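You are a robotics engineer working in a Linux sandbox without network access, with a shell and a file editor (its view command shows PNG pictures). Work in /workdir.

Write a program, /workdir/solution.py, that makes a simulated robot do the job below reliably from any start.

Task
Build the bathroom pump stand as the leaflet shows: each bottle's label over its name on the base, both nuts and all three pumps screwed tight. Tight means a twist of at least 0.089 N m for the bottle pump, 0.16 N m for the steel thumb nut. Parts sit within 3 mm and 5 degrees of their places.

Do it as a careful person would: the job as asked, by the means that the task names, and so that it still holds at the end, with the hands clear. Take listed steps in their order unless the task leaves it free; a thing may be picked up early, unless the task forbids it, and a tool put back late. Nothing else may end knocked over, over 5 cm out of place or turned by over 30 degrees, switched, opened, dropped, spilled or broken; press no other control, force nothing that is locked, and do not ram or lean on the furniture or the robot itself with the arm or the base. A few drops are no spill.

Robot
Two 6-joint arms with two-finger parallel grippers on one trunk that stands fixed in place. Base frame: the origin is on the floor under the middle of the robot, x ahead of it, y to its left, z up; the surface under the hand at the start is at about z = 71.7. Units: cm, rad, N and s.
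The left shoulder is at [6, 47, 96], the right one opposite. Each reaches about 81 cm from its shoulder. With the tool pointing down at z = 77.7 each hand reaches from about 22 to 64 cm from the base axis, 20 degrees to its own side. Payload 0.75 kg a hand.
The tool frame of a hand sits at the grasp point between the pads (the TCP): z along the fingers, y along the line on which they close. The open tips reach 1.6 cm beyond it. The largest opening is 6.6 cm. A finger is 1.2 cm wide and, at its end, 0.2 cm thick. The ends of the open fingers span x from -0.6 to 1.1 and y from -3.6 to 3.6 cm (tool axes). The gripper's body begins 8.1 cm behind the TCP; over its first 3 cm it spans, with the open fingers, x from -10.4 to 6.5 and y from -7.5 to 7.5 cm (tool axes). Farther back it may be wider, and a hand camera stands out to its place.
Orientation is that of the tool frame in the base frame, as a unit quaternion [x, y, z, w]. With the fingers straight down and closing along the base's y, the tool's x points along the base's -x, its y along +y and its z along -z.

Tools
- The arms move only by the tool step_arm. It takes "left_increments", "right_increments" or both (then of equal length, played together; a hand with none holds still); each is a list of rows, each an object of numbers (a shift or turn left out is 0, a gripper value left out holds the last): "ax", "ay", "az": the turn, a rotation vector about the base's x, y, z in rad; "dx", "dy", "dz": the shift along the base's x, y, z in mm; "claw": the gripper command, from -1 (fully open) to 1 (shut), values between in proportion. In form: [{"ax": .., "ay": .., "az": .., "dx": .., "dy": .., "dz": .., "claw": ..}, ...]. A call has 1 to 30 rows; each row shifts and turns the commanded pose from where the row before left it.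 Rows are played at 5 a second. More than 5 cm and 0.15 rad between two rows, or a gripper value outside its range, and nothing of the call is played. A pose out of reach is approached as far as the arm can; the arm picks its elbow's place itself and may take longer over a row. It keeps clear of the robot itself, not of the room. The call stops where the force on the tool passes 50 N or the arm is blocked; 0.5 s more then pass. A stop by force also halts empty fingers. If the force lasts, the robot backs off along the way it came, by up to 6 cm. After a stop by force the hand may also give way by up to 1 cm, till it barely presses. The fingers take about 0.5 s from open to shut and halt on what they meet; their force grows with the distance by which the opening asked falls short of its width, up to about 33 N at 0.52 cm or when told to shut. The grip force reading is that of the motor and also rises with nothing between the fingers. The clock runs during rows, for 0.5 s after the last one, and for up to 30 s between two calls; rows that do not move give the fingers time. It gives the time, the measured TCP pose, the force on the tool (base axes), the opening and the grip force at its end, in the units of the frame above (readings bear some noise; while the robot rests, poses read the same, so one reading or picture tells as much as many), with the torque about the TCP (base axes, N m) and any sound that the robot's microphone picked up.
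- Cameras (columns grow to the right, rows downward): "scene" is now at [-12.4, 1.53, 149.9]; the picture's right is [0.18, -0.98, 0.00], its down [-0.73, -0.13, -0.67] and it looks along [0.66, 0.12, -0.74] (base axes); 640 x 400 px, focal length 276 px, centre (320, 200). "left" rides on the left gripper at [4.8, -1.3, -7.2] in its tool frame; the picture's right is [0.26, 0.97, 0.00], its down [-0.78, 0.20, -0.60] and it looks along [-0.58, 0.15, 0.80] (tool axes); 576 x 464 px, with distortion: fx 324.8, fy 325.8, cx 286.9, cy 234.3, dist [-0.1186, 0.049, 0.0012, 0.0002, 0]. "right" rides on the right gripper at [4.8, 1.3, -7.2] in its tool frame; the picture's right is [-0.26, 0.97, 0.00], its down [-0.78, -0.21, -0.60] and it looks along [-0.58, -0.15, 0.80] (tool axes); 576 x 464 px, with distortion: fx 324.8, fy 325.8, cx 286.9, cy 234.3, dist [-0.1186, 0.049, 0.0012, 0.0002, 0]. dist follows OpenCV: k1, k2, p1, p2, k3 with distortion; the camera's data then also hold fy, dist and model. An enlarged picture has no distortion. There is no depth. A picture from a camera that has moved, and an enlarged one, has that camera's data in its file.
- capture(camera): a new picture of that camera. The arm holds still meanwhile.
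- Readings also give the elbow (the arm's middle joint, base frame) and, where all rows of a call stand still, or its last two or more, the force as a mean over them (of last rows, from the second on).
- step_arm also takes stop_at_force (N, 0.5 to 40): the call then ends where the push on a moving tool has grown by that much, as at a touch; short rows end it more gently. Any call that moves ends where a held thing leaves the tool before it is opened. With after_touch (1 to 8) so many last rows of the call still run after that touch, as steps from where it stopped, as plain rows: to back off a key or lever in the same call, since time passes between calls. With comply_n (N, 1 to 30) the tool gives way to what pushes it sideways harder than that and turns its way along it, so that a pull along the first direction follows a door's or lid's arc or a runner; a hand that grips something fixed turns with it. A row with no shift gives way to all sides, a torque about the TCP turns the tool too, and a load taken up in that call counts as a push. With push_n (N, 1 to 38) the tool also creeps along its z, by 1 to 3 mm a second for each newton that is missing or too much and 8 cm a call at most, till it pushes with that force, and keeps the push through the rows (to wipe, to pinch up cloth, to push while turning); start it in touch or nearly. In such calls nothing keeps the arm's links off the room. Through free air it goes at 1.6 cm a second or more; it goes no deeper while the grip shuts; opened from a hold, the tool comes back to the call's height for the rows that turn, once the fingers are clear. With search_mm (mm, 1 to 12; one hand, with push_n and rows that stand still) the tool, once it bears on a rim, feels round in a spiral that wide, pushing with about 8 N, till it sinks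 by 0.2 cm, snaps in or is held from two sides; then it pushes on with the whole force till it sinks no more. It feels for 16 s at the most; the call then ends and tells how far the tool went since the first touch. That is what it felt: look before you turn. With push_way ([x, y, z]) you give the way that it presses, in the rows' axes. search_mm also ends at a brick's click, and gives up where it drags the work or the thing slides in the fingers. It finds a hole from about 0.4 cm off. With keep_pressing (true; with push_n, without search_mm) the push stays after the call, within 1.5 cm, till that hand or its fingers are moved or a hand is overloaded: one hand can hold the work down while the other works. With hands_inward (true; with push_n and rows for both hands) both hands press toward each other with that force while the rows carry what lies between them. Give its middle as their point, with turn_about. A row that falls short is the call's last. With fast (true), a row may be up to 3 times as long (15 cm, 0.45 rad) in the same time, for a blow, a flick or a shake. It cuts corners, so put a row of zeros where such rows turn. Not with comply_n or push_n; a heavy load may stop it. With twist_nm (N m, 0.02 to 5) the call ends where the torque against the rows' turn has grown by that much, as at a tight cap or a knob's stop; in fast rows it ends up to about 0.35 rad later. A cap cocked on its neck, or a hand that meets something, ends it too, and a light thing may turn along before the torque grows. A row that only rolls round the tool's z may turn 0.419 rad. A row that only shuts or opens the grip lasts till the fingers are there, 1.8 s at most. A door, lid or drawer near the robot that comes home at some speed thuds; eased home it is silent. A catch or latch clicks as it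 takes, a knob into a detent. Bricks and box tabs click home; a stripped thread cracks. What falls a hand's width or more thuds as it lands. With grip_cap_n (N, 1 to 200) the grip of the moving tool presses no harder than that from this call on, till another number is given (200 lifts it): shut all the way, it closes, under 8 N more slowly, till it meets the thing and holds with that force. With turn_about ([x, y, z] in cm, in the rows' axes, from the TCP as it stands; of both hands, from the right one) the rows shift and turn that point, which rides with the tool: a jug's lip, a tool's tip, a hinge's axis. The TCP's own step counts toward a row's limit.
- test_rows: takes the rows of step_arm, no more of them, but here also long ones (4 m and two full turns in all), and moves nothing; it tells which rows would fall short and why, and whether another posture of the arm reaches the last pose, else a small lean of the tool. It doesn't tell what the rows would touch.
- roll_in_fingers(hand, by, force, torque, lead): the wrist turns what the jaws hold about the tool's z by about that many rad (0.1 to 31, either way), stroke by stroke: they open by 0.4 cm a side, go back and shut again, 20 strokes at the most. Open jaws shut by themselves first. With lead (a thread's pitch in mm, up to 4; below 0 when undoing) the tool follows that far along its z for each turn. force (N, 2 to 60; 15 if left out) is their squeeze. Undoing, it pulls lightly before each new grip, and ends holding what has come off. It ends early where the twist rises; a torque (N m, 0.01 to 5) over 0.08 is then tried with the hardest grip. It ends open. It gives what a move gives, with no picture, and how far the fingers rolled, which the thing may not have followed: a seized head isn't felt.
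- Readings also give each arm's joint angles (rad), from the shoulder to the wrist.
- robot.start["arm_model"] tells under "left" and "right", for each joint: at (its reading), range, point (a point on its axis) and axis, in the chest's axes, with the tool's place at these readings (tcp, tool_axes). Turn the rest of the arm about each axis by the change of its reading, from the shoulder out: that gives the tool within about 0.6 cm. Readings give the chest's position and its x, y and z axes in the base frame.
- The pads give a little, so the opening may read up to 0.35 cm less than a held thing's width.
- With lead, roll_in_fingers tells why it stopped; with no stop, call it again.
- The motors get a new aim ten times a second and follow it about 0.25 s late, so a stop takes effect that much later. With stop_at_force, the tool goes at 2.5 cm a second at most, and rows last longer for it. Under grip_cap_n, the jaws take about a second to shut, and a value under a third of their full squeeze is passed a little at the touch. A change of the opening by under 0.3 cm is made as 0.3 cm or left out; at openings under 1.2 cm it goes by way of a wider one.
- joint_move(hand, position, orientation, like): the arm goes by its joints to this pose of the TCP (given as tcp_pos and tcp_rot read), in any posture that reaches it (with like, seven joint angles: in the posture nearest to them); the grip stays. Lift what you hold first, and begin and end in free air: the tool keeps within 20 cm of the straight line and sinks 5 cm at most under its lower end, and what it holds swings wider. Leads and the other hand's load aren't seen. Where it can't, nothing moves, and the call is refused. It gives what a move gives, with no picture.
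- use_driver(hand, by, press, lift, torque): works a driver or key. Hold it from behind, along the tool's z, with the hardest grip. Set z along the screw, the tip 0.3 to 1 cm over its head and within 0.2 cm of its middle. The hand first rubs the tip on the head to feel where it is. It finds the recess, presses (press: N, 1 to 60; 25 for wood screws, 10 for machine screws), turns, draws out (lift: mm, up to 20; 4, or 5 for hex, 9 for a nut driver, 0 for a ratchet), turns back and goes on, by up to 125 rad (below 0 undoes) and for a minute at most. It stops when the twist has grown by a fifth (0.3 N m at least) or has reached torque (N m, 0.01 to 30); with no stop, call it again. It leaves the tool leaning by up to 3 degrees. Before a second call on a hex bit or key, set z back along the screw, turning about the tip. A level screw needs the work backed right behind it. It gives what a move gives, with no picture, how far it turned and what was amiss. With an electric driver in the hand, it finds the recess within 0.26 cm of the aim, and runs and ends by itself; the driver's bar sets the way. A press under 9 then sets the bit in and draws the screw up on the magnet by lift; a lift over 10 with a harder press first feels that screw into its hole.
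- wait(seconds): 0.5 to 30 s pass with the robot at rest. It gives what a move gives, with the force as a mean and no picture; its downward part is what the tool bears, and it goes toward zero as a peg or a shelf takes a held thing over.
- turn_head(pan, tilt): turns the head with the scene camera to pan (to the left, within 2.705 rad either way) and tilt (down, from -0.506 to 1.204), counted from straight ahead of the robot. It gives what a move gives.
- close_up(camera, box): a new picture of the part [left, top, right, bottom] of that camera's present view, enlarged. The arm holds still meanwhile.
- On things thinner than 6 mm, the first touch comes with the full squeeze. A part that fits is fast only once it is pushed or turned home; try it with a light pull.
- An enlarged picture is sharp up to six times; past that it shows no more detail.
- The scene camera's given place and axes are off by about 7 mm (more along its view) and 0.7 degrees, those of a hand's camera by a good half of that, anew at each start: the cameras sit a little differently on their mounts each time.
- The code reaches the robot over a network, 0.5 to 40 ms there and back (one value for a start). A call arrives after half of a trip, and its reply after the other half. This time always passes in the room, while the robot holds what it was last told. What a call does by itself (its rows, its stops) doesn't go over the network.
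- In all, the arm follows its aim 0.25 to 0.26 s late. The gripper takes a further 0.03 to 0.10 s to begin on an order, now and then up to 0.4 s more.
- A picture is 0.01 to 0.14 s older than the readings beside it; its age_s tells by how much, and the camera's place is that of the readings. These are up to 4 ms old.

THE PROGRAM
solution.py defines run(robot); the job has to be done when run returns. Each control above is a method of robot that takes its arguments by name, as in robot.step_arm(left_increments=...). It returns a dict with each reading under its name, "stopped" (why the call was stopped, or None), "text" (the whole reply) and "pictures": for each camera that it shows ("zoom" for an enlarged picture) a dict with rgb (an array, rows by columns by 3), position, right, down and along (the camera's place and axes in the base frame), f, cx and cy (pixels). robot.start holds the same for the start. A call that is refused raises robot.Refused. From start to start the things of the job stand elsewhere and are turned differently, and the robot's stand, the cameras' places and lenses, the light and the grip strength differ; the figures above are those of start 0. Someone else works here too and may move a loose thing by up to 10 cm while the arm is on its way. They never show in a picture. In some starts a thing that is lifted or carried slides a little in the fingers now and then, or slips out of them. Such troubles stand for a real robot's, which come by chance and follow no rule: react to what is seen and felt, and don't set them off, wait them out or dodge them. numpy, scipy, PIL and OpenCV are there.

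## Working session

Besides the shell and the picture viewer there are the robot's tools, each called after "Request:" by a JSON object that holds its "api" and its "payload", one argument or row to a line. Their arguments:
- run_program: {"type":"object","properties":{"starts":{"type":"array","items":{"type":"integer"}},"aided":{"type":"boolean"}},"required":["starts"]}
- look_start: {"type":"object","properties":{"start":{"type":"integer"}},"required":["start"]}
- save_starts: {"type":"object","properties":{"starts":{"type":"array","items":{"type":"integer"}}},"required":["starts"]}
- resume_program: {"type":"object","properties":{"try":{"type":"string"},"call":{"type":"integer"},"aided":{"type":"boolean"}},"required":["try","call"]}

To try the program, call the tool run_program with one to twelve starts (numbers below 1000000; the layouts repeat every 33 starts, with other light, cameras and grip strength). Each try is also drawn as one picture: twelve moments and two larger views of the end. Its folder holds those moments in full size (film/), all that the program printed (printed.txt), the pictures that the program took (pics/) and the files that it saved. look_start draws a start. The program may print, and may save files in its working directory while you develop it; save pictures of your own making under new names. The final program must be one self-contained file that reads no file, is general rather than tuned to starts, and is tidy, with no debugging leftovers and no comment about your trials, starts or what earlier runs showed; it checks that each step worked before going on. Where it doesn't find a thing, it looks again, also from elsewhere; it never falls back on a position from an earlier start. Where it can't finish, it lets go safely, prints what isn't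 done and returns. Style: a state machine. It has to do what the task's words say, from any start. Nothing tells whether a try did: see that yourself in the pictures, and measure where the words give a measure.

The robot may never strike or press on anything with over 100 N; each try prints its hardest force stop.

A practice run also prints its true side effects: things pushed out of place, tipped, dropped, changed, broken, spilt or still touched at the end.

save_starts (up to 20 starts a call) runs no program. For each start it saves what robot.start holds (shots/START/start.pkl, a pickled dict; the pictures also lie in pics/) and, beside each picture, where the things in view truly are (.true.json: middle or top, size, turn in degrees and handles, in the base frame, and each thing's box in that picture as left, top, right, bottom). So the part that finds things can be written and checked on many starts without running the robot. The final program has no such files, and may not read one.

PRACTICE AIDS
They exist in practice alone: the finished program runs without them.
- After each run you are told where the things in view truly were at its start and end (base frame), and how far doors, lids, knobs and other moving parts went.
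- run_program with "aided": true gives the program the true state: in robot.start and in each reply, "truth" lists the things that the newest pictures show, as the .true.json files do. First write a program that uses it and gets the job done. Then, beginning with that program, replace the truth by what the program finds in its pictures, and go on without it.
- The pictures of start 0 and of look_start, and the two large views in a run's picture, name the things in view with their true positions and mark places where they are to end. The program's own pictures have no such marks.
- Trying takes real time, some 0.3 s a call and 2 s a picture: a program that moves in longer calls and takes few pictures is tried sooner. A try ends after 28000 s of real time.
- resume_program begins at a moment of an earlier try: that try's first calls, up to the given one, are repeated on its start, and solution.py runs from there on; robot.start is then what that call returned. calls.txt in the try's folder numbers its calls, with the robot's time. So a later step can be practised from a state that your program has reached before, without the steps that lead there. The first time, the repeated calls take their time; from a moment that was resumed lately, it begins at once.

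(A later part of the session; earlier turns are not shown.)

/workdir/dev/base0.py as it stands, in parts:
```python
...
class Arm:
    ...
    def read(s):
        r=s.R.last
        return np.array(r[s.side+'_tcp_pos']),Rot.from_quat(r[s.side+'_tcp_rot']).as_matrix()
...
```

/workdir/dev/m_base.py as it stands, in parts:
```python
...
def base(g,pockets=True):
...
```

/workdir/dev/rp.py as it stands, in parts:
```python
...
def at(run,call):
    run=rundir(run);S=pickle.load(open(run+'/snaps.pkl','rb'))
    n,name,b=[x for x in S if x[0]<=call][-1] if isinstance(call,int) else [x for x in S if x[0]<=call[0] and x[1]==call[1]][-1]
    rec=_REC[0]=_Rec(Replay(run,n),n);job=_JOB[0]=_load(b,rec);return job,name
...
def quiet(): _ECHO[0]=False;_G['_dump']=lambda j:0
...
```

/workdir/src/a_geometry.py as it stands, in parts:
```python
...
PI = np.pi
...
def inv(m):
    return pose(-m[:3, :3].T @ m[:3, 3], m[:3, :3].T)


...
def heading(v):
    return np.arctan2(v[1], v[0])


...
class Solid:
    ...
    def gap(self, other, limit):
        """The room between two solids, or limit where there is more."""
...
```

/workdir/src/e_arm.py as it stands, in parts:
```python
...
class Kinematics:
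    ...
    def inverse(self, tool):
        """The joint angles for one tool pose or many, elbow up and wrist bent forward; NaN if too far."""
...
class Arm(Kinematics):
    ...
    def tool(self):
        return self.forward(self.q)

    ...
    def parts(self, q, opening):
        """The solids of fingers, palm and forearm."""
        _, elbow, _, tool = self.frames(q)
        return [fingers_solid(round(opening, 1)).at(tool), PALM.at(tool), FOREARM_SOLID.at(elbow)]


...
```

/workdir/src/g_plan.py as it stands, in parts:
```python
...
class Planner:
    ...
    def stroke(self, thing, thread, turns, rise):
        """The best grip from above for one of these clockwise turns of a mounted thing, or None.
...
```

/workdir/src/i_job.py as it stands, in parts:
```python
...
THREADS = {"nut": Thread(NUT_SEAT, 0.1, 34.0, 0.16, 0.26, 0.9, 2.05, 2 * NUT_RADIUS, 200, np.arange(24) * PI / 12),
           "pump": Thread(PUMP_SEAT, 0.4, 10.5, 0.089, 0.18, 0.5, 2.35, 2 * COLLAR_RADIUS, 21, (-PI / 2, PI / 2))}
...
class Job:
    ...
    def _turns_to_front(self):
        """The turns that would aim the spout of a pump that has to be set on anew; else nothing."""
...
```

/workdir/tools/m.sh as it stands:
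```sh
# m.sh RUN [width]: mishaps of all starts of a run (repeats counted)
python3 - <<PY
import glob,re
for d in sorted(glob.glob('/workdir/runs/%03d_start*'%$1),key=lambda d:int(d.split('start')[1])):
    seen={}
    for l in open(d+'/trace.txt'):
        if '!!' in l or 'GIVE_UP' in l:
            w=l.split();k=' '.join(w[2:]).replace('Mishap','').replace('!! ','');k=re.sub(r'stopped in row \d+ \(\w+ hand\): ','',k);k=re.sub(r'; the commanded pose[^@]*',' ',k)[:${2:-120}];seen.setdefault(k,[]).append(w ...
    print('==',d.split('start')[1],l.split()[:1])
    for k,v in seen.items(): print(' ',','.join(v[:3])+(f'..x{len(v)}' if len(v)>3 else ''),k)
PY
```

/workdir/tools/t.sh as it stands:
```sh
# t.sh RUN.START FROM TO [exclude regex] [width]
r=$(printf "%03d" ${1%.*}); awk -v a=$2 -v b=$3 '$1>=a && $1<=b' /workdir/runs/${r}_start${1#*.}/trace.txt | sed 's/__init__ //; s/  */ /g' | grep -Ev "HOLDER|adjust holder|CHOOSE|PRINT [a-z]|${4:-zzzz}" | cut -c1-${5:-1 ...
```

Request:
{"api": "run_program", "payload": {
  "starts": [489,490,491,492,493,494,495,496,497,498,499,500],
  "aided": true
}}

```text
start 489: the program ran to its end; ended at 1293 s after 1192 calls; force stops 0; side effects: none; picture: runs/072_start489/film.png
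truly, at the start (base frame, cm): pump stand base middle [44.9, 6.7, 79.2], turned 126.0 degrees; square shampoo bottle middle [59.1, 30.8, 79.0], turned -23.0 degrees; square conditioner bottle middle [48.5, 45.0, 79.0], turned -94.0 degrees; square body wash bottle middle [31.4, 31.8, 79.0], turned 24.0 degrees; collar plate middle [61.2, 8.4, 74.1], turned -95.0 degrees; bottle pump middle [42.0, -24.2, 73.7], turned -50.0 degrees; bottle pump middle [62.7, -40.0, 74.6], turned -148.0 degrees; bottle pump middle [34.8, -35.5, 74.0], turned -152.0 degrees; steel thumb nut middle [54.1, -9.0, 73.0], turned -27.0 degrees; steel thumb nut middle [39.8, -41.2, 73.0], turned -118.0 degrees; wooden pump holder middle [56.1, -29.8, 77.7], turned -73.0 degrees; wooden plate rest middle [61.2, 8.4, 73.1], turned -95.0 degrees
truly, at the end (base frame, cm): pump stand base middle [36.8, 2.5, 79.2], turned 104.0 degrees; square shampoo bottle middle [38.4, -3.5, 79.8], turned 103.0 degrees; square conditioner bottle middle [36.8, 2.5, 79.8], turned 103.0 degrees; square body wash bottle middle [35.3, 8.5, 79.8], turned 103.0 degrees; collar plate middle [36.8, 2.4, 84.6], turned -75.0 degrees; bottle pump middle [36.0, 8.7, 82.5], turned 104.0 degrees; bottle pump middle [37.5, 2.7, 82.5], turned 105.0 degrees; bottle pump middle [39.0, -3.3, 82.5], turned 106.0 degrees; steel thumb nut middle [39.7, -8.6, 85.5], turned 66.0 degrees; steel thumb nut middle [34.0, 13.6, 85.5], turned -16.0 degrees
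calls 1192 clock 1292 cpu 159 mishaps 1 PRINT The pump stand is built.

start 490: the program ran to its end; ended at 1248 s after 1142 calls; force stops 0; side effects: none; picture: runs/072_start490/film.png
truly, at the start (base frame, cm): pump stand base middle [35.0, 12.5, 78.8], turned 82.0 degrees; square shampoo bottle middle [66.2, 32.9, 78.6], turned -9.0 degrees; square conditioner bottle middle [48.5, 34.0, 78.6], turned -180.0 degrees; square body wash bottle middle [31.1, 49.3, 78.6], turned -154.0 degrees; collar plate middle [48.7, 13.6, 73.7], turned -82.0 degrees; bottle pump middle [58.0, -34.5, 74.2], turned -149.0 degrees; bottle pump middle [44.7, -15.6, 73.1], turned -65.0 degrees; bottle pump middle [35.8, -29.0, 74.1], turned -135.0 degrees; steel thumb nut middle [34.8, -28.1, 72.6], turned -4.0 degrees; steel thumb nut middle [37.2, -43.1, 72.6], turned 134.0 degrees; wooden plate rest middle [48.7, 13.6, 72.7], turned -82.0 degrees; pump stand leaflet middle [70.4, 5.0, 85.1], turned -90.0 degrees; wooden pump holder middle [53.0, -27.5, 77.3], turned -79.0 degrees
truly, at the end (base frame, cm): pump stand base middle [34.3, 12.8, 78.8], turned 82.0 degrees; square shampoo bottle middle [33.4, 6.6, 79.4], turned 81.0 degrees; square conditioner bottle middle [34.3, 12.8, 79.4], turned 81.0 degrees; square body wash bottle middle [35.1, 18.9, 79.4], turned 81.0 degrees; collar plate middle [34.2, 12.8, 84.2], turned -98.0 degrees; bottle pump middle [34.1, 6.5, 82.1], turned 83.0 degrees; bottle pump middle [35.0, 12.7, 82.1], turned 82.0 degrees; bottle pump middle [35.8, 18.8, 82.1], turned 82.0 degrees; steel thumb nut middle [35.8, 24.2, 85.1], turned 68.0 degrees; steel thumb nut middle [32.7, 1.4, 85.1], turned -152.0 degrees
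calls 1142 clock 1248 cpu 167 mishaps 0 PRINT The pump stand is built.

start 491: the program ran to its end; ended at 1180 s after 1190 calls; force stops 0; side effects: none; picture: runs/072_start491/film.png
truly, at the start (base frame, cm): pump stand base middle [33.2, -4.6, 78.9], turned 82.0 degrees; square shampoo bottle middle [43.5, 25.9, 78.7], turned -146.0 degrees; square conditioner bottle middle [29.1, 26.5, 78.7], turned -26.0 degrees; square body wash bottle middle [58.6, 22.5, 78.7], turned 103.0 degrees; collar plate middle [47.3, 1.8, 73.8], turned -82.0 degrees; bottle pump middle [51.1, -48.4, 73.5], turned 107.0 degrees; bottle pump middle [56.0, -19.4, 73.5], turned -109.0 degrees; bottle pump middle [26.2, -32.6, 73.5], turned 98.0 degrees; steel thumb nut middle [30.1, -38.0, 72.7], turned 66.0 degrees; steel thumb nut middle [70.8, -32.4, 72.7], turned 174.0 degrees; wooden pump holder middle [54.7, -32.2, 77.4], turned -87.0 degrees; wooden plate rest middle [47.3, 1.8, 72.8], turned -82.0 degrees; pump stand leaflet middle [75.9, 1.0, 85.2], turned -82.0 degrees
truly, at the end (base frame, cm): pump stand base middle [33.1, -4.6, 78.9], turned 82.0 degrees; square shampoo bottle middle [32.2, -10.7, 79.5], turned 81.0 degrees; square conditioner bottle middle [33.1, -4.6, 79.5], turned 81.0 degrees; square body wash bottle middle [34.0, 1.6, 79.5], turned 81.0 degrees; collar plate middle [33.1, -4.7, 84.3], turned -98.0 degrees; bottle pump middle [32.9, -10.8, 82.2], turned 83.0 degrees; bottle pump middle [34.6, 1.5, 82.2], turned 82.0 degrees; bottle pump middle [33.8, -4.7, 82.2], turned 82.0 degrees; steel thumb nut middle [31.5, -16.0, 85.2], turned 117.0 degrees; steel thumb nut middle [34.7, 6.8, 85.2], turned -109.0 degrees
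calls 1190 clock 1179 cpu 97 mishaps 2 PRINT The pump stand is built.

start 492: the program ran to its end; ended at 1260 s after 1174 calls; force stops 0; side effects: none; picture: runs/072_start492/film.png
truly, at the start (base frame, cm): pump stand base middle [38.7, -5.1, 79.2], turned -83.0 degrees; square shampoo bottle middle [45.8, 20.5, 79.0], turned -69.0 degrees; square conditioner bottle middle [46.1, 32.9, 79.0], turned -103.0 degrees; square body wash bottle middle [30.9, 11.9, 79.0], turned 28.0 degrees; collar plate middle [49.3, -0.2, 74.1], turned -100.0 degrees; bottle pump middle [33.8, -31.1, 73.8], turned 157.0 degrees; bottle pump middle [54.3, -29.9, 73.5], turned 91.0 degrees; bottle pump middle [39.2, -46.0, 73.8], turned 10.0 degrees; steel thumb nut middle [29.6, -5.6, 73.0], turned -154.0 degrees; wooden pump holder middle [49.2, -37.4, 77.7], turned -91.0 degrees; wooden plate rest middle [49.3, -0.2, 73.1], turned -100.0 degrees; pump stand leaflet middle [71.6, 6.2, 85.5], turned -85.0 degrees
truly, at the end (base frame, cm): pump stand base middle [36.8, -6.6, 79.2], turned -84.0 degrees; square shampoo bottle middle [36.2, -0.5, 79.8], turned -85.0 degrees; square conditioner bottle middle [36.8, -6.6, 79.8], turned -85.0 degrees; square body wash bottle middle [37.4, -12.8, 79.8], turned -85.0 degrees; collar plate middle [36.7, -6.6, 84.6], turned -84.0 degrees; bottle pump middle [36.7, -12.8, 82.5], turned -87.0 degrees; bottle pump middle [35.5, -0.6, 82.5], turned -82.0 degrees; bottle pump middle [36.1, -6.7, 82.5], turned -83.0 degrees; steel thumb nut middle [38.0, -18.1, 85.5], turned 112.0 degrees; steel thumb nut middle [35.6, 4.8, 85.5], turned -7.0 degrees
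calls 1174 clock 1260 cpu 132 mishaps 1 PRINT The pump stand is built.

start 493: the program ran to its end; ended at 861 s after 807 calls; force stops 0; side effects: none; picture: runs/072_start493/film.png
truly, at the start (base frame, cm): pump stand base middle [43.4, -8.5, 79.5], turned -89.0 degrees; square shampoo bottle middle [49.0, 19.0, 79.3], turned 153.0 degrees; square conditioner bottle middle [47.0, 11.1, 79.3], turned 171.0 degrees; square body wash bottle middle [31.0, 8.1, 79.3], turned -172.0 degrees; collar plate middle [54.4, -10.2, 74.4], turned -91.0 degrees; bottle pump middle [36.0, -41.1, 74.0], turned -52.0 degrees; bottle pump middle [59.7, -33.4, 74.8], turned 2.0 degrees; bottle pump middle [40.3, -27.6, 73.8], turned -119.0 degrees; steel thumb nut middle [38.9, -28.1, 73.3], turned -31.0 degrees; steel thumb nut middle [55.1, -27.3, 73.3], turned 143.0 degrees; wooden pump holder middle [50.2, -42.4, 78.0], turned -94.0 degrees; wooden plate rest middle [54.4, -10.2, 73.4], turned -91.0 degrees; pump stand leaflet middle [72.5, -1.7, 85.8], turned -99.0 degrees
truly, at the end (base frame, cm): pump stand base middle [43.5, -8.3, 79.5], turned -90.0 degrees; square shampoo bottle middle [43.5, -2.1, 80.1], turned -91.0 degrees; square conditioner bottle middle [43.5, -8.4, 80.1], turned -90.0 degrees; square body wash bottle middle [43.5, -14.6, 80.1], turned -89.0 degrees; collar plate middle [43.5, -8.4, 84.9], turned 91.0 degrees; bottle pump middle [36.0, -41.1, 74.0], turned -52.0 degrees; bottle pump middle [42.8, -8.4, 83.6], turned -88.0 degrees; bottle pump middle [42.8, -2.1, 82.8], turned -91.0 degrees; steel thumb nut middle [43.6, -19.8, 85.8], turned -130.0 degrees; steel thumb nut middle [43.4, 3.2, 85.8], turned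 -90.0 degrees
calls 807 clock 861 cpu 82 mishaps 1 PRINT Not done: the pump isn't in place; the pump isn't tight

start 494: the program ran to its end; ended at 1169 s after 1146 calls; force stops 0; side effects: none; picture: runs/072_start494/film.png
truly, at the start (base frame, cm): pump stand base middle [40.2, 7.0, 78.5], turned -96.0 degrees; square shampoo bottle middle [53.5, 29.1, 78.3], turned 180.0 degrees; square conditioner bottle middle [34.5, 25.5, 78.3], turned 94.0 degrees; square body wash bottle middle [49.0, 43.4, 78.3], turned 152.0 degrees; collar plate middle [53.8, 5.0, 73.4], turned -86.0 degrees; bottle pump middle [41.4, -40.5, 72.8], turned 161.0 degrees; bottle pump middle [28.9, -32.5, 73.0], turned -177.0 degrees; bottle pump middle [27.4, -22.3, 73.0], turned 138.0 degrees; steel thumb nut middle [36.1, -24.6, 72.3], turned 7.0 degrees; steel thumb nut middle [65.8, -28.0, 72.3], turned -168.0 degrees; wooden pump holder middle [47.1, -25.2, 77.0], turned -74.0 degrees; wooden plate rest middle [53.8, 5.0, 72.4], turned -86.0 degrees; pump stand leaflet middle [74.9, 5.8, 84.8], turned -73.0 degrees
truly, at the end (base frame, cm): pump stand base middle [40.1, 7.0, 78.5], turned -97.0 degrees; square shampoo bottle middle [40.8, 13.1, 79.1], turned -99.0 degrees; square conditioner bottle middle [40.1, 7.0, 79.1], turned -98.0 degrees; square body wash bottle middle [39.3, 0.8, 79.1], turned -98.0 degrees; collar plate middle [40.1, 6.9, 83.9], turned -97.0 degrees; bottle pump middle [40.1, 13.2, 81.8], turned -98.0 degrees; bottle pump middle [38.6, 0.9, 81.8], turned -98.0 degrees; bottle pump middle [39.4, 7.0, 81.8], turned -96.0 degrees; steel thumb nut middle [38.7, -4.4, 84.8], turned -98.0 degrees; steel thumb nut middle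 [41.5, 18.4, 84.8], turned 87.0 degrees
calls 1146 clock 1168 cpu 95 mishaps 1 PRINT The pump stand is built.

start 495: the program ran to its end; ended at 1251 s after 1160 calls; force stops 0; side effects: none; picture: runs/072_start495/film.png
truly, at the start (base frame, cm): pump stand base middle [29.8, 7.2, 78.6], turned -84.0 degrees; square shampoo bottle middle [28.3, 34.5, 78.4], turned -80.0 degrees; square conditioner bottle middle [38.4, 39.9, 78.4], turned 166.0 degrees; square body wash bottle middle [48.0, 53.6, 78.4], turned 44.0 degrees; collar plate middle [45.9, 11.8, 73.5], turned -69.0 degrees; bottle pump middle [57.9, -25.5, 74.0], turned -126.0 degrees; bottle pump middle [56.2, -11.7, 73.1], turned -173.0 degrees; bottle pump middle [35.0, -13.7, 73.1], turned 141.0 degrees; steel thumb nut middle [47.4, -40.6, 72.4], turned 93.0 degrees; steel thumb nut middle [30.1, -32.4, 72.4], turned -94.0 degrees; wooden pump holder middle [50.1, -17.8, 77.1], turned -83.0 degrees; wooden plate rest middle [45.9, 11.8, 72.5], turned -69.0 degrees; pump stand leaflet middle [68.9, 18.4, 84.9], turned -85.0 degrees
truly, at the end (base frame, cm): pump stand base middle [29.5, 7.5, 78.6], turned -84.0 degrees; square shampoo bottle middle [28.9, 13.7, 79.2], turned -85.0 degrees; square conditioner bottle middle [29.5, 7.5, 79.2], turned -85.0 degrees; square body wash bottle middle [30.2, 1.4, 79.2], turned -85.0 degrees; collar plate middle [29.6, 7.4, 84.0], turned -84.0 degrees; bottle pump middle [28.8, 7.4, 81.9], turned -84.0 degrees; bottle pump middle [29.5, 1.3, 81.9], turned -86.0 degrees; bottle pump middle [28.2, 13.6, 81.9], turned -83.0 degrees; steel thumb nut middle [28.3, 19.0, 84.9], turned -18.0 degrees; steel thumb nut middle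 [30.7, -3.9, 84.9], turned 176.0 degrees
calls 1160 clock 1250 cpu 154 mishaps 1 PRINT The pump stand is built.

start 496: the program ran to its end; ended at 1149 s after 1118 calls; force stops 0; side effects: none; picture: runs/072_start496/film.png
truly, at the start (base frame, cm): pump stand base middle [27.5, 16.5, 77.9], turned 90.0 degrees; square shampoo bottle middle [50.2, 46.6, 77.7], turned 113.0 degrees; square conditioner bottle middle [38.0, 14.7, 77.7], turned 85.0 degrees; square body wash bottle middle [33.4, 35.5, 77.7], turned -136.0 degrees; collar plate middle [47.2, 3.0, 72.9], turned -85.0 degrees; bottle pump middle [29.4, -19.4, 72.9], turned 98.0 degrees; bottle pump middle [32.4, -1.2, 72.5], turned 38.0 degrees; bottle pump middle [25.2, -7.1, 72.5], turned -173.0 degrees; steel thumb nut middle [53.3, -12.8, 71.7], turned 59.0 degrees; steel thumb nut middle [29.6, -20.6, 71.7], turned -4.0 degrees; wooden plate rest middle [47.2, 3.0, 71.8], turned -85.0 degrees; pump stand leaflet middle [66.5, 13.4, 84.3], turned -88.0 degrees; wooden pump holder middle [51.7, -28.1, 76.4], turned -89.0 degrees
truly, at the end (base frame, cm): pump stand base middle [27.1, 16.7, 77.9], turned 90.0 degrees; square shampoo bottle middle [27.1, 10.5, 78.5], turned 89.0 degrees; square conditioner bottle middle [27.1, 16.7, 78.5], turned 88.0 degrees; square body wash bottle middle [27.1, 22.9, 78.5], turned 88.0 degrees; collar plate middle [27.1, 16.6, 83.3], turned 90.0 degrees; bottle pump middle [27.8, 10.4, 81.2], turned 89.0 degrees; bottle pump middle [27.8, 16.7, 81.2], turned 92.0 degrees; bottle pump middle [27.8, 22.8, 81.2], turned 87.0 degrees; steel thumb nut middle [27.1, 5.2, 84.3], turned 50.0 degrees; steel thumb nut middle [27.1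, 28.2, 84.3], turned 77.0 degrees
calls 1118 clock 1148 cpu 91 mishaps 0 PRINT The pump stand is built.

start 497: the program ran to its end; ended at 1168 s after 1110 calls; force stops 0; side effects: none; picture: runs/072_start497/film.png
truly, at the start (base frame, cm): pump stand base middle [35.0, 0.1, 78.6], turned -76.0 degrees; square shampoo bottle middle [56.6, 28.4, 78.4], turned -92.0 degrees; square conditioner bottle middle [34.4, 19.8, 78.4], turned -53.0 degrees; square body wash bottle middle [44.9, 18.7, 78.4], turned -22.0 degrees; collar plate middle [54.6, -2.8, 73.6], turned -81.0 degrees; bottle pump middle [38.9, -17.8, 73.2], turned -19.0 degrees; bottle pump middle [31.7, -41.7, 73.0], turned 30.0 degrees; bottle pump middle [49.1, -52.3, 73.2], turned -50.0 degrees; steel thumb nut middle [51.5, -19.5, 72.4], turned 55.0 degrees; steel thumb nut middle [29.0, -55.4, 72.4], turned -160.0 degrees; wooden pump holder middle [43.7, -42.5, 82.9], turned 75.0 degrees; wooden plate rest middle [54.6, -2.8, 72.5], turned -81.0 degrees; pump stand leaflet middle [73.2, -15.1, 85.0], turned -109.0 degrees
truly, at the end (base frame, cm): pump stand base middle [34.9, -0.2, 78.6], turned -78.0 degrees; square shampoo bottle middle [33.5, 5.9, 79.2], turned -79.0 degrees; square conditioner bottle middle [34.9, -0.2, 79.2], turned -79.0 degrees; square body wash bottle middle [36.2, -6.2, 79.2], turned -79.0 degrees; collar plate middle [34.9, -0.2, 84.0], turned -78.0 degrees; bottle pump middle [32.9, 5.7, 81.9], turned -76.0 degrees; bottle pump middle [34.2, -0.3, 81.9], turned -78.0 degrees; bottle pump middle [35.5, -6.4, 81.9], turned -78.0 degrees; steel thumb nut middle [37.3, -11.4, 85.0], turned -30.0 degrees; steel thumb nut middle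 [32.4, 11.1, 85.0], turned 114.0 degrees; wooden pump holder middle [43.7, -42.5, 82.9], turned 75.0 degrees
calls 1110 clock 1168 cpu 105 mishaps 3 PRINT The pump stand is built.

start 498: the program ran to its end; ended at 1115 s after 1083 calls; force stops 0; side effects: none; picture: runs/072_start498/film.png
truly, at the start (base frame, cm): pump stand base middle [33.9, 17.0, 79.4], turned -70.0 degrees; square shampoo bottle middle [71.8, 28.0, 79.1], turned 80.0 degrees; square conditioner bottle middle [55.9, 22.3, 79.1], turned -113.0 degrees; square body wash bottle middle [46.0, 43.7, 79.1], turned 170.0 degrees; collar plate middle [52.1, 3.9, 74.3], turned -97.0 degrees; bottle pump middle [42.5, -13.8, 73.9], turned 137.0 degrees; bottle pump middle [34.5, -27.8, 73.9], turned 85.0 degrees; bottle pump middle [35.7, -17.7, 73.9], turned 145.0 degrees; steel thumb nut middle [33.1, -18.0, 73.1], turned 45.0 degrees; steel thumb nut middle [38.7, -43.3, 73.1], turned 39.0 degrees; wooden pump holder middle [48.0, -27.8, 77.8], turned -97.0 degrees; wooden plate rest middle [52.1, 3.9, 73.2], turned -97.0 degrees; pump stand leaflet middle [70.0, -5.3, 85.7], turned -88.0 degrees
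truly, at the end (base frame, cm): pump stand base middle [33.6, 17.0, 79.4], turned -69.0 degrees; square shampoo bottle middle [31.4, 22.8, 79.9], turned -71.0 degrees; square conditioner bottle middle [33.6, 17.0, 79.9], turned -71.0 degrees; square body wash bottle middle [35.8, 11.2, 79.9], turned -71.0 degrees; collar plate middle [33.6, 17.1, 84.7], turned 111.0 degrees; bottle pump middle [30.8, 22.5, 82.7], turned -68.0 degrees; bottle pump middle [35.1, 10.9, 82.7], turned -71.0 degrees; bottle pump middle [32.9, 16.7, 82.7], turned -68.0 degrees; steel thumb nut middle [37.6, 6.2, 85.7], turned -32.0 degrees; steel thumb nut middle [29.6, 27.7, 85.7], turned -43.0 degrees
calls 1083 clock 1114 cpu 91 mishaps 0 PRINT The pump stand is built.

start 499: the program ran to its end; ended at 1259 s after 1217 calls; force stops 0; side effects: none; picture: runs/072_start499/film.png
truly, at the start (base frame, cm): pump stand base middle [33.7, 8.1, 78.5], turned 72.0 degrees; square shampoo bottle middle [43.3, 28.5, 78.2], turned 125.0 degrees; square conditioner bottle middle [51.3, 39.1, 78.2], turned 150.0 degrees; square body wash bottle middle [33.6, 37.1, 78.2], turned -92.0 degrees; collar plate middle [53.9, 9.8, 73.4], turned -76.0 degrees; bottle pump middle [39.9, 4.2, 73.0], turned 137.0 degrees; bottle pump middle [56.9, -6.8, 73.1], turned 74.0 degrees; bottle pump middle [37.7, -3.4, 73.0], turned 64.0 degrees; steel thumb nut middle [51.6, -44.0, 72.2], turned 97.0 degrees; steel thumb nut middle [51.0, -7.1, 72.2], turned 141.0 degrees; wooden pump holder middle [61.0, -21.4, 76.9], turned -76.0 degrees; wooden plate rest middle [53.9, 9.8, 72.3], turned -76.0 degrees
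truly, at the end (base frame, cm): pump stand base middle [31.0, 15.2, 78.5], turned 81.0 degrees; square shampoo bottle middle [30.0, 9.1, 79.0], turned 79.0 degrees; square conditioner bottle middle [31.0, 15.2, 79.0], turned 79.0 degrees; square body wash bottle middle [32.0, 21.3, 79.0], turned 79.0 degrees; collar plate middle [31.0, 15.2, 83.8], turned 81.0 degrees; bottle pump middle [32.7, 21.2, 81.8], turned 82.0 degrees; bottle pump middle [31.7, 15.1, 81.8], turned 82.0 degrees; bottle pump middle [30.7, 9.0, 81.8], turned 81.0 degrees; steel thumb nut middle [29.1, 3.9, 84.8], turned 169.0 degrees; steel thumb nut middle [32.9, 26.6, 84.8], turned -149.0 degrees
calls 1217 clock 1258 cpu 103 mishaps 0 PRINT The pump stand is built.

start 500: the program ran to its end; ended at 1102 s after 1101 calls; force stops 0; side effects: none; picture: runs/072_start500/film.png
truly, at the start (base frame, cm): pump stand base middle [27.2, -3.7, 79.5], turned -86.0 degrees; square shampoo bottle middle [44.2, 42.6, 79.3], turned 11.0 degrees; square conditioner bottle middle [38.6, 14.4, 79.3], turned 34.0 degrees; square body wash bottle middle [41.0, 22.4, 79.3], turned 8.0 degrees; collar plate middle [52.9, 3.3, 74.4], turned -69.0 degrees; bottle pump middle [37.7, -11.9, 73.9], turned 68.0 degrees; bottle pump middle [32.4, -38.4, 74.1], turned 5.0 degrees; bottle pump middle [33.1, -30.7, 74.1], turned 51.0 degrees; steel thumb nut middle [55.5, -47.1, 73.3], turned 109.0 degrees; steel thumb nut middle [57.6, -13.6, 73.3], turned -55.0 degrees; wooden pump holder middle [49.7, -30.1, 78.0], turned -88.0 degrees; wooden plate rest middle [52.9, 3.3, 73.4], turned -69.0 degrees
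truly, at the end (base frame, cm): pump stand base middle [28.3, -3.5, 79.5], turned -85.0 degrees; square shampoo bottle middle [27.7, 2.6, 80.1], turned -86.0 degrees; square conditioner bottle middle [28.3, -3.5, 80.1], turned -86.0 degrees; square body wash bottle middle [28.8, -9.7, 80.1], turned -86.0 degrees; collar plate middle [28.2, -3.5, 84.9], turned -85.0 degrees; bottle pump middle [27.0, 2.6, 82.8], turned -85.0 degrees; bottle pump middle [28.2, -9.8, 82.8], turned -84.0 degrees; bottle pump middle [27.6, -3.7, 82.8], turned -78.0 degrees; steel thumb nut middle [29.4, -15.0, 85.8], turned 4.0 degrees; steel thumb nut middle [27.2, 7.9, 85.8], turned -32.0 degrees
calls 1101 clock 1101 cpu 90 mishaps 2 PRINT The pump stand is built.
```

```bash
cd /workdir; sh tools/m.sh 72 | grep -v "^=="; python3 tools/tq.py 72 | awk '{if ($NF<20 || $5!="T") print}'; sh tools/t.sh 72.493 770 807 "fit<\|steer\|press" | cut -c1-200 | tail -24
```

```text
  70 EXAMINE pump2 ("the pump isn't where it was thought") @ examine
  223 GRASP plate ('the fingers have met something') @ reach<grasp
  480 GRASP nut1 ("the nut isn't where it was") @ grasp
  634 EXAMINE pump1 ("the pump isn't where it was thought") @ examine
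  62 EXAMINE pump2 ("the pump isn't where it was thought") @ examine
  806 GIVE_UP pump2
  826 GRIP pump1 ('the fingers have met something') @ reach<grip
  793 GRASP pump2 ("the pump isn't where it was") @ grasp
  736,744,752 CARRY pump0 ('the arm finds no free way') @ _travel<travel<carry
  365 TURN nut1 ("the fingers didn't close on the nut") @ turn
  658 GRASP pump1 ("the pump isn't where it was") @ grasp
496 602 nut1 38.1 T grip32.8 i0.12 base0 slipnan | -8 -4 7 28 24 26 17 13 14
498 910 pump2 12.6 T grip18.4 i0.12 base0 slip2 | -3 -2 -0 5 8 14 18 19 19
500 777 pump1 12.6 T grip18.8 i0.08 base0 slip1 | 3 5 -2 3 6 17 12 22 18
500 925 pump0 12.5 T grip19.5 i0.08 base0 slip1 | 7 3 -1 -3 -0 3 16 21 19
 801 853 press miss d[0.11 -0.10 0.50|-0.4 0.4 -0.1] F[-7.1, -7.8, 3.7] 
 801 853 lower to -0.30 at 0.20 
 801 853 RELEASE pump2
 806 856 fit<fitted> q0.67 n540 d[0.00 -0.01 0.00|0.0 0.0 0.0] 
 806 856 fit<see_stand> q0.78 n333 d[-0.03 0.03 0.01|0.0 0.0 -0.0] 
 806 856 see_stand (43.58,-8.80,72.56 y-90.1 t0.0) ERR[ 0.08 -0.5 -0.04] y-90 t0 drift[ 0.09 -0.02 0.02] -0.04 
 806 856 fit<_fit_mounted> PUMP_BODY q0.55 n169 d[0.02 -0.13 0.11|-0.6 0.0 0.0] 
 806 856 fit<_fit_mounted> PUMP_BODY q0.41 n169 d[-0.07 -0.07 0.09|-0.2 -1.7 0.0] 
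 806 856 fit<_fit_mounted> PUMP_BODY q0.58 n168 d[0.02 -0.13 0.12|-0.6 -0.0 0.0] 
 806 856 fit<_fit_mounted> PUMP_BODY q0.46 n170 d[0.06 -0.01 -0.07|-0.2 1.2 0.0] 
 806 856 fit<_fit_mounted> PUMP_BODY q0.31 n169 d[0.01 0.16 -0.02|-1.0 0.7 -0.0] 
 806 856 fit<_fit_mounted> PUMP_BODY q0.30 n171 d[0.05 0.11 -0.06|0.3 -0.1 0.0] 
 806 856 fit<_fit_mounted> PUMP_BODY q0.31 n170 d[-0.02 0.05 -0.01|0.5 0.0 -0.0] 
 806 856 fit<_fit_mounted> PUMP_BODY q0.40 n172 d[-0.10 -0.11 0.22|-0.2 -1.5 -0.0] 
 806 856 fit<_fit_mounted> PUMP_BODY q0.27 n173 d[-0.05 -0.15 0.01|-1.1 -0.3 -0.0] 
 806 856 fit<_fit_mounted> PUMP_BODY q0.15 n169 d[0.00 -0.05 0.03|0.0 0.4 0.0] 
 806 856 fit<_fit_mounted> PUMP_BODY q0.30 n168 d[0.01 -0.22 0.02|-0.1 0.6 0.0] 
 806 856 fit<_fit_mounted> PUMP q0.55 n197 d[-0.00 -0.01 0.02|-0.3 -0.1 -0.7] 
 806 856 fit_mounted pump2 (0.11,-0.05,13.77 y1.0 t0.9) TRUE z13.7 y2 t0 
 806 856 GRIP pump2
 806 856 stroke pump2 None 
 806 856 GIVE_UP pump2
 806 856 FINISH pump2
 807 861 PRINT Not done: the pump isn't in place; the pump isn't tight
```

```bash
cd /workdir && cat > dev/r_493.py <<'EOF'
exec(open('/workdir/dev/rp.py').read())
quiet()
job,name=at('72.493',(806,'GRIP'))
P,W=job.planner,job.world;thing=job.thing;thread=THREADS['pump']
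for t in W.pumps+W.nuts:
    if t.slot is not None: print(t.name,t.slot[:3,3].round(2),np.degrees(heading(t.slot[:3,0])).round(1),(inv(W.base.pose)@t.pose)[:3,3].round(2),t.tight)
print(job._turns_to_front())
names={id(x.solid):x.name for x in W.things};names[id(W.deck)]='deck';names[id(W.rest)]='rest';names[id(thing.solid)]='SELF'
orig=Planner.way_out
def wo(self,arm,tool,opening,obst,floor,*a,**k):
    r=orig(self,arm,tool,opening,obst,floor,*a,**k);q=arm.inverse(tool)
    print(arm.side,np.degrees(heading((inv(W.base.pose)@tool)[:3,1])).round(0),tool[2,2].round(3),sorted((round(float(p.gap(o,2)-m),2),n,names[id(o)]) for p,m,n in zip(arm.parts(q,opening),(0,.6,.8),'fpa') for o in obst)[:2],bool(r));return r
Planner.way_out=wo
turns=job._turns_to_front()
r=P.stroke(thing,thread,turns or [2*PI],1.6 if turns else 0);print(r and r[1])
EOF
python3 dev/r_493.py 2>&1 | cut -c1-200
```

```text
pump [-6.25  0.   13.06] 71.8 [-6.25  0.   13.06] True
pump [ 0.    0.   13.65] 1.0 [ 0.11 -0.05 13.77] False
nut [-11.6    0.    12.59] -160.9 [-11.6    0.    12.59] True
nut [11.6  0.  12.5] -13.8 [11.6  0.  12.5] True
[]
right 1.0 -1.0 [(-0.14, 'f', 'pump'), (0.68, 'f', 'SELF')] False
right 63.0 -1.0 [(0.97, 'f', 'conditioner bottle'), (1.2, 'a', 'base')] True
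right 1.0 -0.993 [(-0.11, 'f', 'pump'), (0.68, 'f', 'SELF')] False
right 63.0 -0.993 [(0.97, 'f', 'conditioner bottle'), (1.02, 'f', 'pump')] True
right 1.0 -0.993 [(-0.16, 'f', 'pump'), (0.68, 'f', 'SELF')] False
right 63.0 -0.993 [(0.97, 'f', 'conditioner bottle'), (1.2, 'a', 'base')] True
right -179.0 -1.0 [(-0.14, 'f', 'pump'), (0.68, 'f', 'SELF')] False
right 61.0 -1.0 [(0.97, 'f', 'conditioner bottle'), (1.2, 'a', 'base')] True
right 1.0 -0.97 [(-0.07, 'f', 'pump'), (0.68, 'f', 'SELF')] False
right 63.0 -0.97 [(0.78, 'f', 'pump'), (0.98, 'f', 'conditioner bottle')] True
right -179.0 -0.993 [(-0.11, 'f', 'pump'), (0.68, 'f', 'SELF')] False
right 61.0 -0.993 [(0.96, 'f', 'conditioner bottle'), (1.2, 'a', 'base')] True
right -179.0 -0.993 [(-0.16, 'f', 'pump'), (0.68, 'f', 'SELF')] False
right 66.0 -0.993 [(0.99, 'f', 'conditioner bottle'), (1.12, 'f', 'pump')] True
right 1.0 -0.97 [(-0.17, 'f', 'pump'), (0.68, 'f', 'SELF')] False
right 63.0 -0.97 [(0.97, 'f', 'conditioner bottle'), (1.2, 'a', 'base')] True
right -179.0 -0.97 [(-0.03, 'f', 'pump'), (0.68, 'f', 'SELF')] False
right 61.0 -0.97 [(0.97, 'f', 'conditioner bottle'), (1.2, 'a', 'base')] True
right -179.0 -0.97 [(-0.17, 'f', 'pump'), (0.68, 'f', 'SELF')] False
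right 66.0 -0.97 [(0.83, 'f', 'pump'), (0.99, 'f', 'conditioner bottle')] True
right 1.0 -0.927 [(-0.0, 'f', 'pump'), (0.66, 'f', 'SELF')] False
right 92.0 -0.927 [(0.88, 'p', 'pump'), (0.94, 'f', 'conditioner bottle')] True
right -179.0 -0.927 [(-0.16, 'f', 'pump'), (0.66, 'f', 'SELF')] False
right 89.0 -0.927 [(0.88, 'p', 'pump'), (0.95, 'f', 'conditioner bottle')] True
None
```

```bash
cd /workdir && sh tools/t.sh 72.493 600 770 "fit<\|steer\|press" | grep "fit_mounted pump\|screw\|stroke" | cut -c1-160 | tail -14; sed -n '/    def examine/,/    def adjust/p' src/h_eyes.py | head -40; sed -n '/    def doubt/,/    def lose/p;/    def slot_at/,/^$/p;/    def mount(/,/^$/p' src/f_world.py; sed -n '/    def _locate/,/^$/p' src/h_eyes.py
```

```text
 654 703 screw 5.26 False total 5.3 tight False idle 0.136 
 659 707 fit_mounted pump0 (-6.31,0.00,13.39 y56.7 t0.7) TRUE z13.4 y58 t0 
 659 707 stroke pump0 r w3.0 t0 o1.4 c0.0 slot-6 [-2.8 3. ] for [6.28] 
 662 711 fit_mounted pump0 (-6.31,-0.02,13.41 y58.6 t0.9) TRUE z13.4 y58 t0 
 669 720 screw 3.00 False total 8.3 tight False idle 0.136 
 674 723 fit_mounted pump0 (-6.27,0.02,13.21 y-113.5 t1.3) TRUE z13.2 y-113 t0 
 674 723 stroke pump0 r w3.0 t0 o1.4 c0.0 slot-6 [-2.6 3.1] for [6.28] 
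 677 727 fit_mounted pump0 (-6.15,0.08,13.23 y-114.2 t1.0) TRUE z13.2 y-113 t0 
 688 740 screw 3.10 False total 11.4 tight False idle 0.136 
 693 743 fit_mounted pump0 (-6.14,0.02,13.01 y68.6 t1.0) TRUE z13.0 y70 t0 
 693 743 stroke pump0 r w3.0 t0 o1.4 c0.0 slot-6 [-2.6 3.2] for [6.28] 
 696 746 fit_mounted pump0 (-6.14,-0.01,13.02 y69.5 t0.9) TRUE z13.0 y70 t0 
 708 759 screw 1.40 True total 12.8 tight True idle 0.136 
 713 762 fit_mounted pump0 (-6.31,-0.20,13.06 y71.8 t1.0) TRUE z12.9 y-1 t0 
    def examine(self, thing):
        """Looks at a thing closely from two or more sides, and loses it if it isn't there."""
        world, views = self.world, []
        faces = [thing.pose @ turn for turn in turned(EYE, 2 * PI, PI / 2)] if thing in world.bottles else []

        def wish(toward, _):
            cost = 1.5 * np.abs(toward[..., 2] - 0.85)
            for earlier in views:
                apart = norm(toward - unit(earlier.eye - thing.solid.points.mean(0)), axis=-1)
                cost = cost + 7 * np.clip(1 - apart / 0.7, 0, 1)
            return cost - sum(1.5 * (toward @ face[:3, 1] < -0.4) for face in faces)

        while len(views) < (5 if faces else 2):
            points = thing.solid.points[::len(thing.solid.points) // 40]
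            view = self.look_at(points, thing.kind.distance, world.solids(thing), wish)
            views += [view] if view else []
            if (len(views) > 1 or not view) and not self._locate(thing, views or [self.scene(points)]):
                self.refute(thing)
                return
            if len(views) > 1 and thing in world.bottles:
                faces = self._read_label(thing, views)
            if not view:
                break
        thing.examined, thing.unexplored = True, 1.0
        if world.holder.solid and thing is not world.holder:
            self.adjust(world.holder, views, (0.4, 0.4, 0.2, 0.003, 0.003, 0.02), 60)
        for view in views[:2]:
            self.find(view, world.nuts + world.pumps, (thing.solid.low[:2] - 6, thing.solid.high[:2] + 6))

    def adjust(self, thing, views, spread, least=15):
    def doubt(self):
        """Keeps no more of what is known about the thing than roughly where it is."""
        self.slot, self.examined, self.tight = None, False, False
        self.front_known = self.kind.name != "bottle"

    def set_pose(self, where):
        self.pose, self.last_pose, self.solid = where, where, self.kind.shape.solid.at(where)

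    @property
    def shape(self):
        return LABELLED_BOTTLE if self.kind.name == "bottle" and self.front_known else self.kind.shape

    @property
    def done(self):
        return self.slot is not None and (self.tight or self.kind.name in ("bottle", "plate"))


class World:
    def __init__(self, shoulder_height):
        self.table, self.deck, self.rest = 72.0, DECK.at(shift(z=shoulder_height)), None
        self.leaflet, self.holder, self.base, self.plate = (Thing(n) for n in ("leaflet", "holder", "base", "plate"))
        self.bottles = [Thing("bottle", name + " bottle") for name in ("body wash", "conditioner", "shampoo")]
        self.nuts, self.pumps = [Thing("nut") for _ in range(2)], [Thing("pump") for _ in range(3)]
        self.steps = [self.bottles, [self.plate], self.nuts, self.pumps]
        self.parts = sum(self.steps, [])
        self.things = [self.leaflet, self.holder, self.base] + self.parts
        self.pockets, self.holder_home = [POCKET_PITCH, 0, -POCKET_PITCH], None
        xs, ys = (np.arange(low + 2, high, 2.0) for low, high in zip(*ZONE))
        self.grid, self.grid_shape = np.array(list(itertools.product(xs, ys, [0.0]))), (len(xs), len(ys))
        self.unseen, self.bare = np.ones(len(self.grid)), np.zeros(len(self.grid), bool)

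    def shrunk(self, marks):
        """Marks on the grid as a table, without those at the rim of a marked area."""
        return cv2.erode(marks.reshape(self.grid_shape).astype(np.uint8), np.ones((3, 3)))

    def solids(self, *left_out):
        left_out += tuple(self.riders()) if self.holder in left_out else ()
        things = [t.solid for t in self.things if t.solid and t not in left_out]
        return things + [self.deck] + ([self.rest] if self.rest else [])

    @property
    def mounted(self):
        return [t for t in self.parts if t.slot is not None]

    @property
    def loose(self):
        return [t for t in self.parts if t.slot is None and t.solid]

    @property
    def holder_away(self):
        if self.holder_home is None or self.holder.pose is None:
            return self.holder_home is not None
        return norm(difference(self.holder.pose, self.holder_home) * (1, 1, 1, 10, 10, 10)) > 2.5

    def riders(self):
        """The small parts that lie in the holder and go where it goes."""
        small = [t for t in self.nuts + self.pumps if t.solid and self.holder.solid]
        return [t for t in small
                if (np.abs(put(inv(self.holder.pose) @ t.pose, (0, 0, 0.8)) - 5 * UP) < (10.5, 4.6, 4.2)).all()]

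    def body(self, thing):
        """The solid that moves with a thing, in its own frame."""
        if thing is not self.holder:
            return thing.kind.shape.solid
        pieces = [put(inv(thing.pose) @ t.pose, piece) for t in self.riders() for piece in t.kind.shape.pieces]
        return Solid.around(HOLDER.pieces + pieces, HOLDER.step)

    def move(self, thing, where):
        """Moves a thing together with what is on it."""
        for rider in self.riders() if thing is self.holder else []:
            rider.set_pose(where @ inv(thing.pose) @ rider.pose)
        for part in self.mounted if thing is self.base else []:
            part.set_pose(where @ part.slot)
        thing.set_pose(where)

    def mount(self, thing, slot):
    def mount(self, thing, slot):
        thing.slot, thing.examined = slot, True
        thing.slot, thing.examined = slot, True
        thing.set_pose(self.base.last_pose @ slot)
        thing.set_pose(self.base.last_pose @ slot)


    @contextlib.contextmanager
    def supposing(self, moved=(), gone=(), finished=False):
        """Within this, some things are moved or gone, and the stand may be as good as finished."""
        saved = [dict(vars(t)) for t in self.things]
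        for thing, where in moved:
            self.move(thing, where)
        for thing in gone:
            thing.solid = None
        if finished:
            self.base.solid = FINISHED_STAND.at(self.base.pose)
        try:
            yield
        finally:
            for thing, state in zip(self.things, saved):
                vars(thing).update(state)

    def stand(self):
        """The shape of the base with the bottles and the plate that are on it, and those things."""
        members = [t for t in self.mounted if t.kind.name in ("bottle", "plate")]
        return Shape.joined([(BASE, EYE)] + [(t.kind.shape, t.slot) for t in members]), members + [self.base]

    def slots(self, thing):
        """The poses, in the base's frame, in which this thing may be let go, with a cost for each."""
        if thing is self.holder:
            return [inv(self.base.pose) @ (thing.pose if self.holder_home is None else self.holder_home)], [0]
        if thing in self.bottles:
            return [shift(self.pockets[self.bottles.index(thing)], 0, SEAT)], [0]
        if thing is self.plate:
            return [shift(z=POST_TOP) @ turn_z(yaw) for yaw in (0, PI)], [0, 0]
        if thing in self.nuts:
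            places, z = (-POST_X, POST_X), NUT_SEAT + NUT_TRAVEL
        else:
            places, z = self.pockets, PUMP_SEAT + PUMP_TRAVEL
        taken = [t.slot[0, 3] for t in self.mounted if t.kind is thing.kind and t is not thing]
        slots = [shift(x, 0, z) @ turn for x in places if all(abs(x - other) > 1 for other in taken)
                 for turn in turned(EYE, 2 * PI, PI / 12)]
        return slots, [self._crowding(thing, slot) + 0.3 * (slot[0, 0] < 0.99) for slot in slots]

    def _crowding(self, thing, slot):
        """A cost for putting a pump where the hand will have to pass it with the next ones."""
        waiting = [t.pose[:3, 3] for t in self.loose if thing in self.pumps and t in self.pumps and t is not thing]
        side = np.sign(put(inv(self.base.last_pose), np.mean(waiting, 0))[0]) if waiting else 0
        return 0.08 * abs(slot[0, 3]) + 0.22 * (side * slot[0, 3] + POCKET_PITCH)

    def slot_at(self, thing, where):
    def slot_at(self, thing, where):
        """The slot in which a thing seen at this pose sits, or None. Once it is screwed on, a rough match does."""
        """The slot in which a thing seen at this pose sits, or None. Once it is screwed on, a rough match does."""
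        local, lean = inv(self.base.last_pose) @ where, 0.05 if thing in self.bottles else 0.09
        local, lean = inv(self.base.last_pose) @ where, 0.05 if thing in self.bottles else 0.09
        off = 0.5 if thing in self.pumps else 0.35
        off = 0.5 if thing in self.pumps else 0.35
        if thing.twisted > 2 * PI:
        if thing.twisted > 2 * PI:
            off, lean = 0.8, 0.15
            off, lean = 0.8, 0.15
        for slot in self.slots(thing)[0]:
        for slot in self.slots(thing)[0]:
            if thing in self.pumps and is_perched(local) and norm(local[:2, 3] - slot[:2, 3]) < 1:
            if thing in self.pumps and is_perched(local) and norm(local[:2, 3] - slot[:2, 3]) < 1:
                return local
                return local
            if thing in self.nuts + self.pumps:
            if thing in self.nuts + self.pumps:
                height = np.clip(local[2, 3], NUT_SEAT if thing in self.nuts else PUMP_SEAT, slot[2, 3])
                height = np.clip(local[2, 3], NUT_SEAT if thing in self.nuts else PUMP_SEAT, slot[2, 3])
                slot = shift(slot[0, 3], 0, height) @ turn_z(heading(local[:3, 0]))
                slot = shift(slot[0, 3], 0, height) @ turn_z(heading(local[:3, 0]))
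            if (np.abs(difference(local, slot)) < (off, off, off, lean, lean, 0.08)).all():
            if (np.abs(difference(local, slot)) < (off, off, off, lean, lean, 0.08)).all():
                return slot
                return slot
        return None
        return None


    def on_stand(self, where):
        """Tells whether a thing at this pose stands in the base or sits on it."""
        x, y, z = put(inv(self.base.last_pose), where[:3, 3])
        return abs(x) < POST_X + 1 and abs(y) < 1 and z > 0.3 and where[2, 2] > 0.95

    def spots(self, thing, origin, cramped):
        """The free poses in which a thing that lay at origin may be put down, with a cost for each.

        cramped also allows those close to other things.
        """
        def same_side_up(lying, step):
            return max((lying @ turn for turn in turned(EYE, 2 * PI, step)), key=lambda m: m[2, :3] @ origin[2, :3])

        if thing is self.plate and self.rest:
            moves = list(itertools.product((-3, 0, 3), (-1.7, 0, 1.7), (-0.2, 0, 0.2)))
            poses = [self.rest.where @ shift(x, y, REST_HEIGHT) @ turn_z(yaw) for x, y, yaw in moves]
            return poses, 0.2 * norm(moves, axis=1)
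        rests = [same_side_up(pump_lying(COLLAR_RADIUS) @ shift(z=2), PI / 12) if thing in self.pumps else EYE]
        if thing in self.bottles and origin[2, 2] < 0.7:
            rests.append(same_side_up(shift(z=BOTTLE_HALF) @ turn_y(PI / 2) @ shift(z=-7), PI / 2))
        if thing in self.nuts and origin[2, 2] < -0.5:
            rests += [nut_on_rim(0.17) @ turn for turn in turned(EYE, 2 * PI, PI / 6)]
        if thing is self.holder:
            rests = [pose((0, 0, origin[2, 3] - HOLDER.solid.at(origin).low[2]), origin[:3, :3])]
        turns = [turn for rest in rests for turn in turned(rest, 2 * PI, PI / 2 if thing in self.nuts else PI / 6)]
        body, others = self.body(thing), self.solids(thing)
        outlines = [body.at(turn).points[::len(body.points) // 50] for turn in turns]
        bare = self.bare | (thing.solid.distance(self.grid + UP * (self.table + 0.3)) < 2.5)
        bare = bare.reshape(self.grid_shape) if cramped else self.shrunk(bare)
        poses, costs, berth = [], [], 38 if thing is self.holder else 0
        places = set(itertools.product(range(25, 62, 4), range(-60, 58, 4)))
        if thing in self.nuts:
            places |= set(itertools.product(range(25, 52, 2), range(-14, 15, 2)))
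        if cramped:
            places |= {place for place in itertools.product(range(25, 62, 2), range(-60, 58, 2))
                       if norm(place - origin[:2, 3]) < 20}
        for x, y in sorted(places):
            for turn, outline in zip(turns, outlines):
                points = outline + (x, y, self.table)
                cells = np.round((points - self.grid[0])[:, :2] / 2).astype(int)
                if (cells >= 0).all() and (cells < bare.shape).all() and bare[tuple(cells.T)].all():
                    low, high = points.min(0) - 6, points.max(0) + 6
                    near = [other for other in others if (high > other.low).all() and (low < other.high).all()]
                    gap = min([6] + [other.distance(points).min() for other in near])
                    if cramped and gap > 1:
                        gap = min([6] + [body.at(shift(x, y, self.table) @ turn).gap(other, 6) for other in near])
                    if gap > (1 if cramped else 2):
                        poses.append(shift(x, y, self.table) @ turn)
                        costs.append(0.3 * (6 - gap) + 0.02 * abs(norm((x, y) - self.base.pose[:2, 3]) - berth))
        return poses, costs
    def _locate(self, thing, views):
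        """Finds the exact pose of a thing that is near where it was thought; tells whether it is there."""
        kind, others, on_stand = thing.kind, self.world.solids(thing), self.world.on_stand(thing.pose)
        seen = self._fit_mounted(thing, thing.pose, views) if on_stand else None
        if seen is not None:
            thing.set_pose(seen)
            return True
        fits = [Fit(kind.sketch, thing.pose, views, LOOSE if on_stand else kind.spread(thing.pose), 0.8, others)]
        if kind.name == "nut":
            fits.append(Fit(NUT, fits[0].pose @ NUT_FLIPPED, views, kind.spread(thing.pose), 0.8, others))
        for rests in kind.rests:
            if max(min(fit.quality, merit(kind, fit, views, others)) for fit in fits) > max(kind.quality + 0.12, 0.75):
                break
            found = self._search(thing, rests, views[:2], (thing.pose[:2, 3] - 6, thing.pose[:2, 3] + 6), 4, 0.85)
            found.sort(key=lambda where: norm(where[:3, 3] - thing.pose[:3, 3]) // 2.5)
            fits += [Fit(kind.sketch, where, views, kind.spread(where), 0.3, others) for where in found[:1]]
        fit = max(fits, key=lambda f: merit(kind, f, views, others))
        singly = (merit(kind, Fit(kind.sketch, fit.pose, [view], UPRIGHT, 0.4, others), [view], others)
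                  for view in views)
        there = merit(kind, fit, views, others) > 0.85 * kind.quality or min(singly) > kind.quality
        if not there or not self._is_new(thing, fit.pose):
            return False
        if kind.name == "pump":
            fit = Fit(PUMP, spout_turn(fit.pose, views, others), views, LOOSE, 0.2, others)
        self._adopt(thing, fit.pose)
        return True
```

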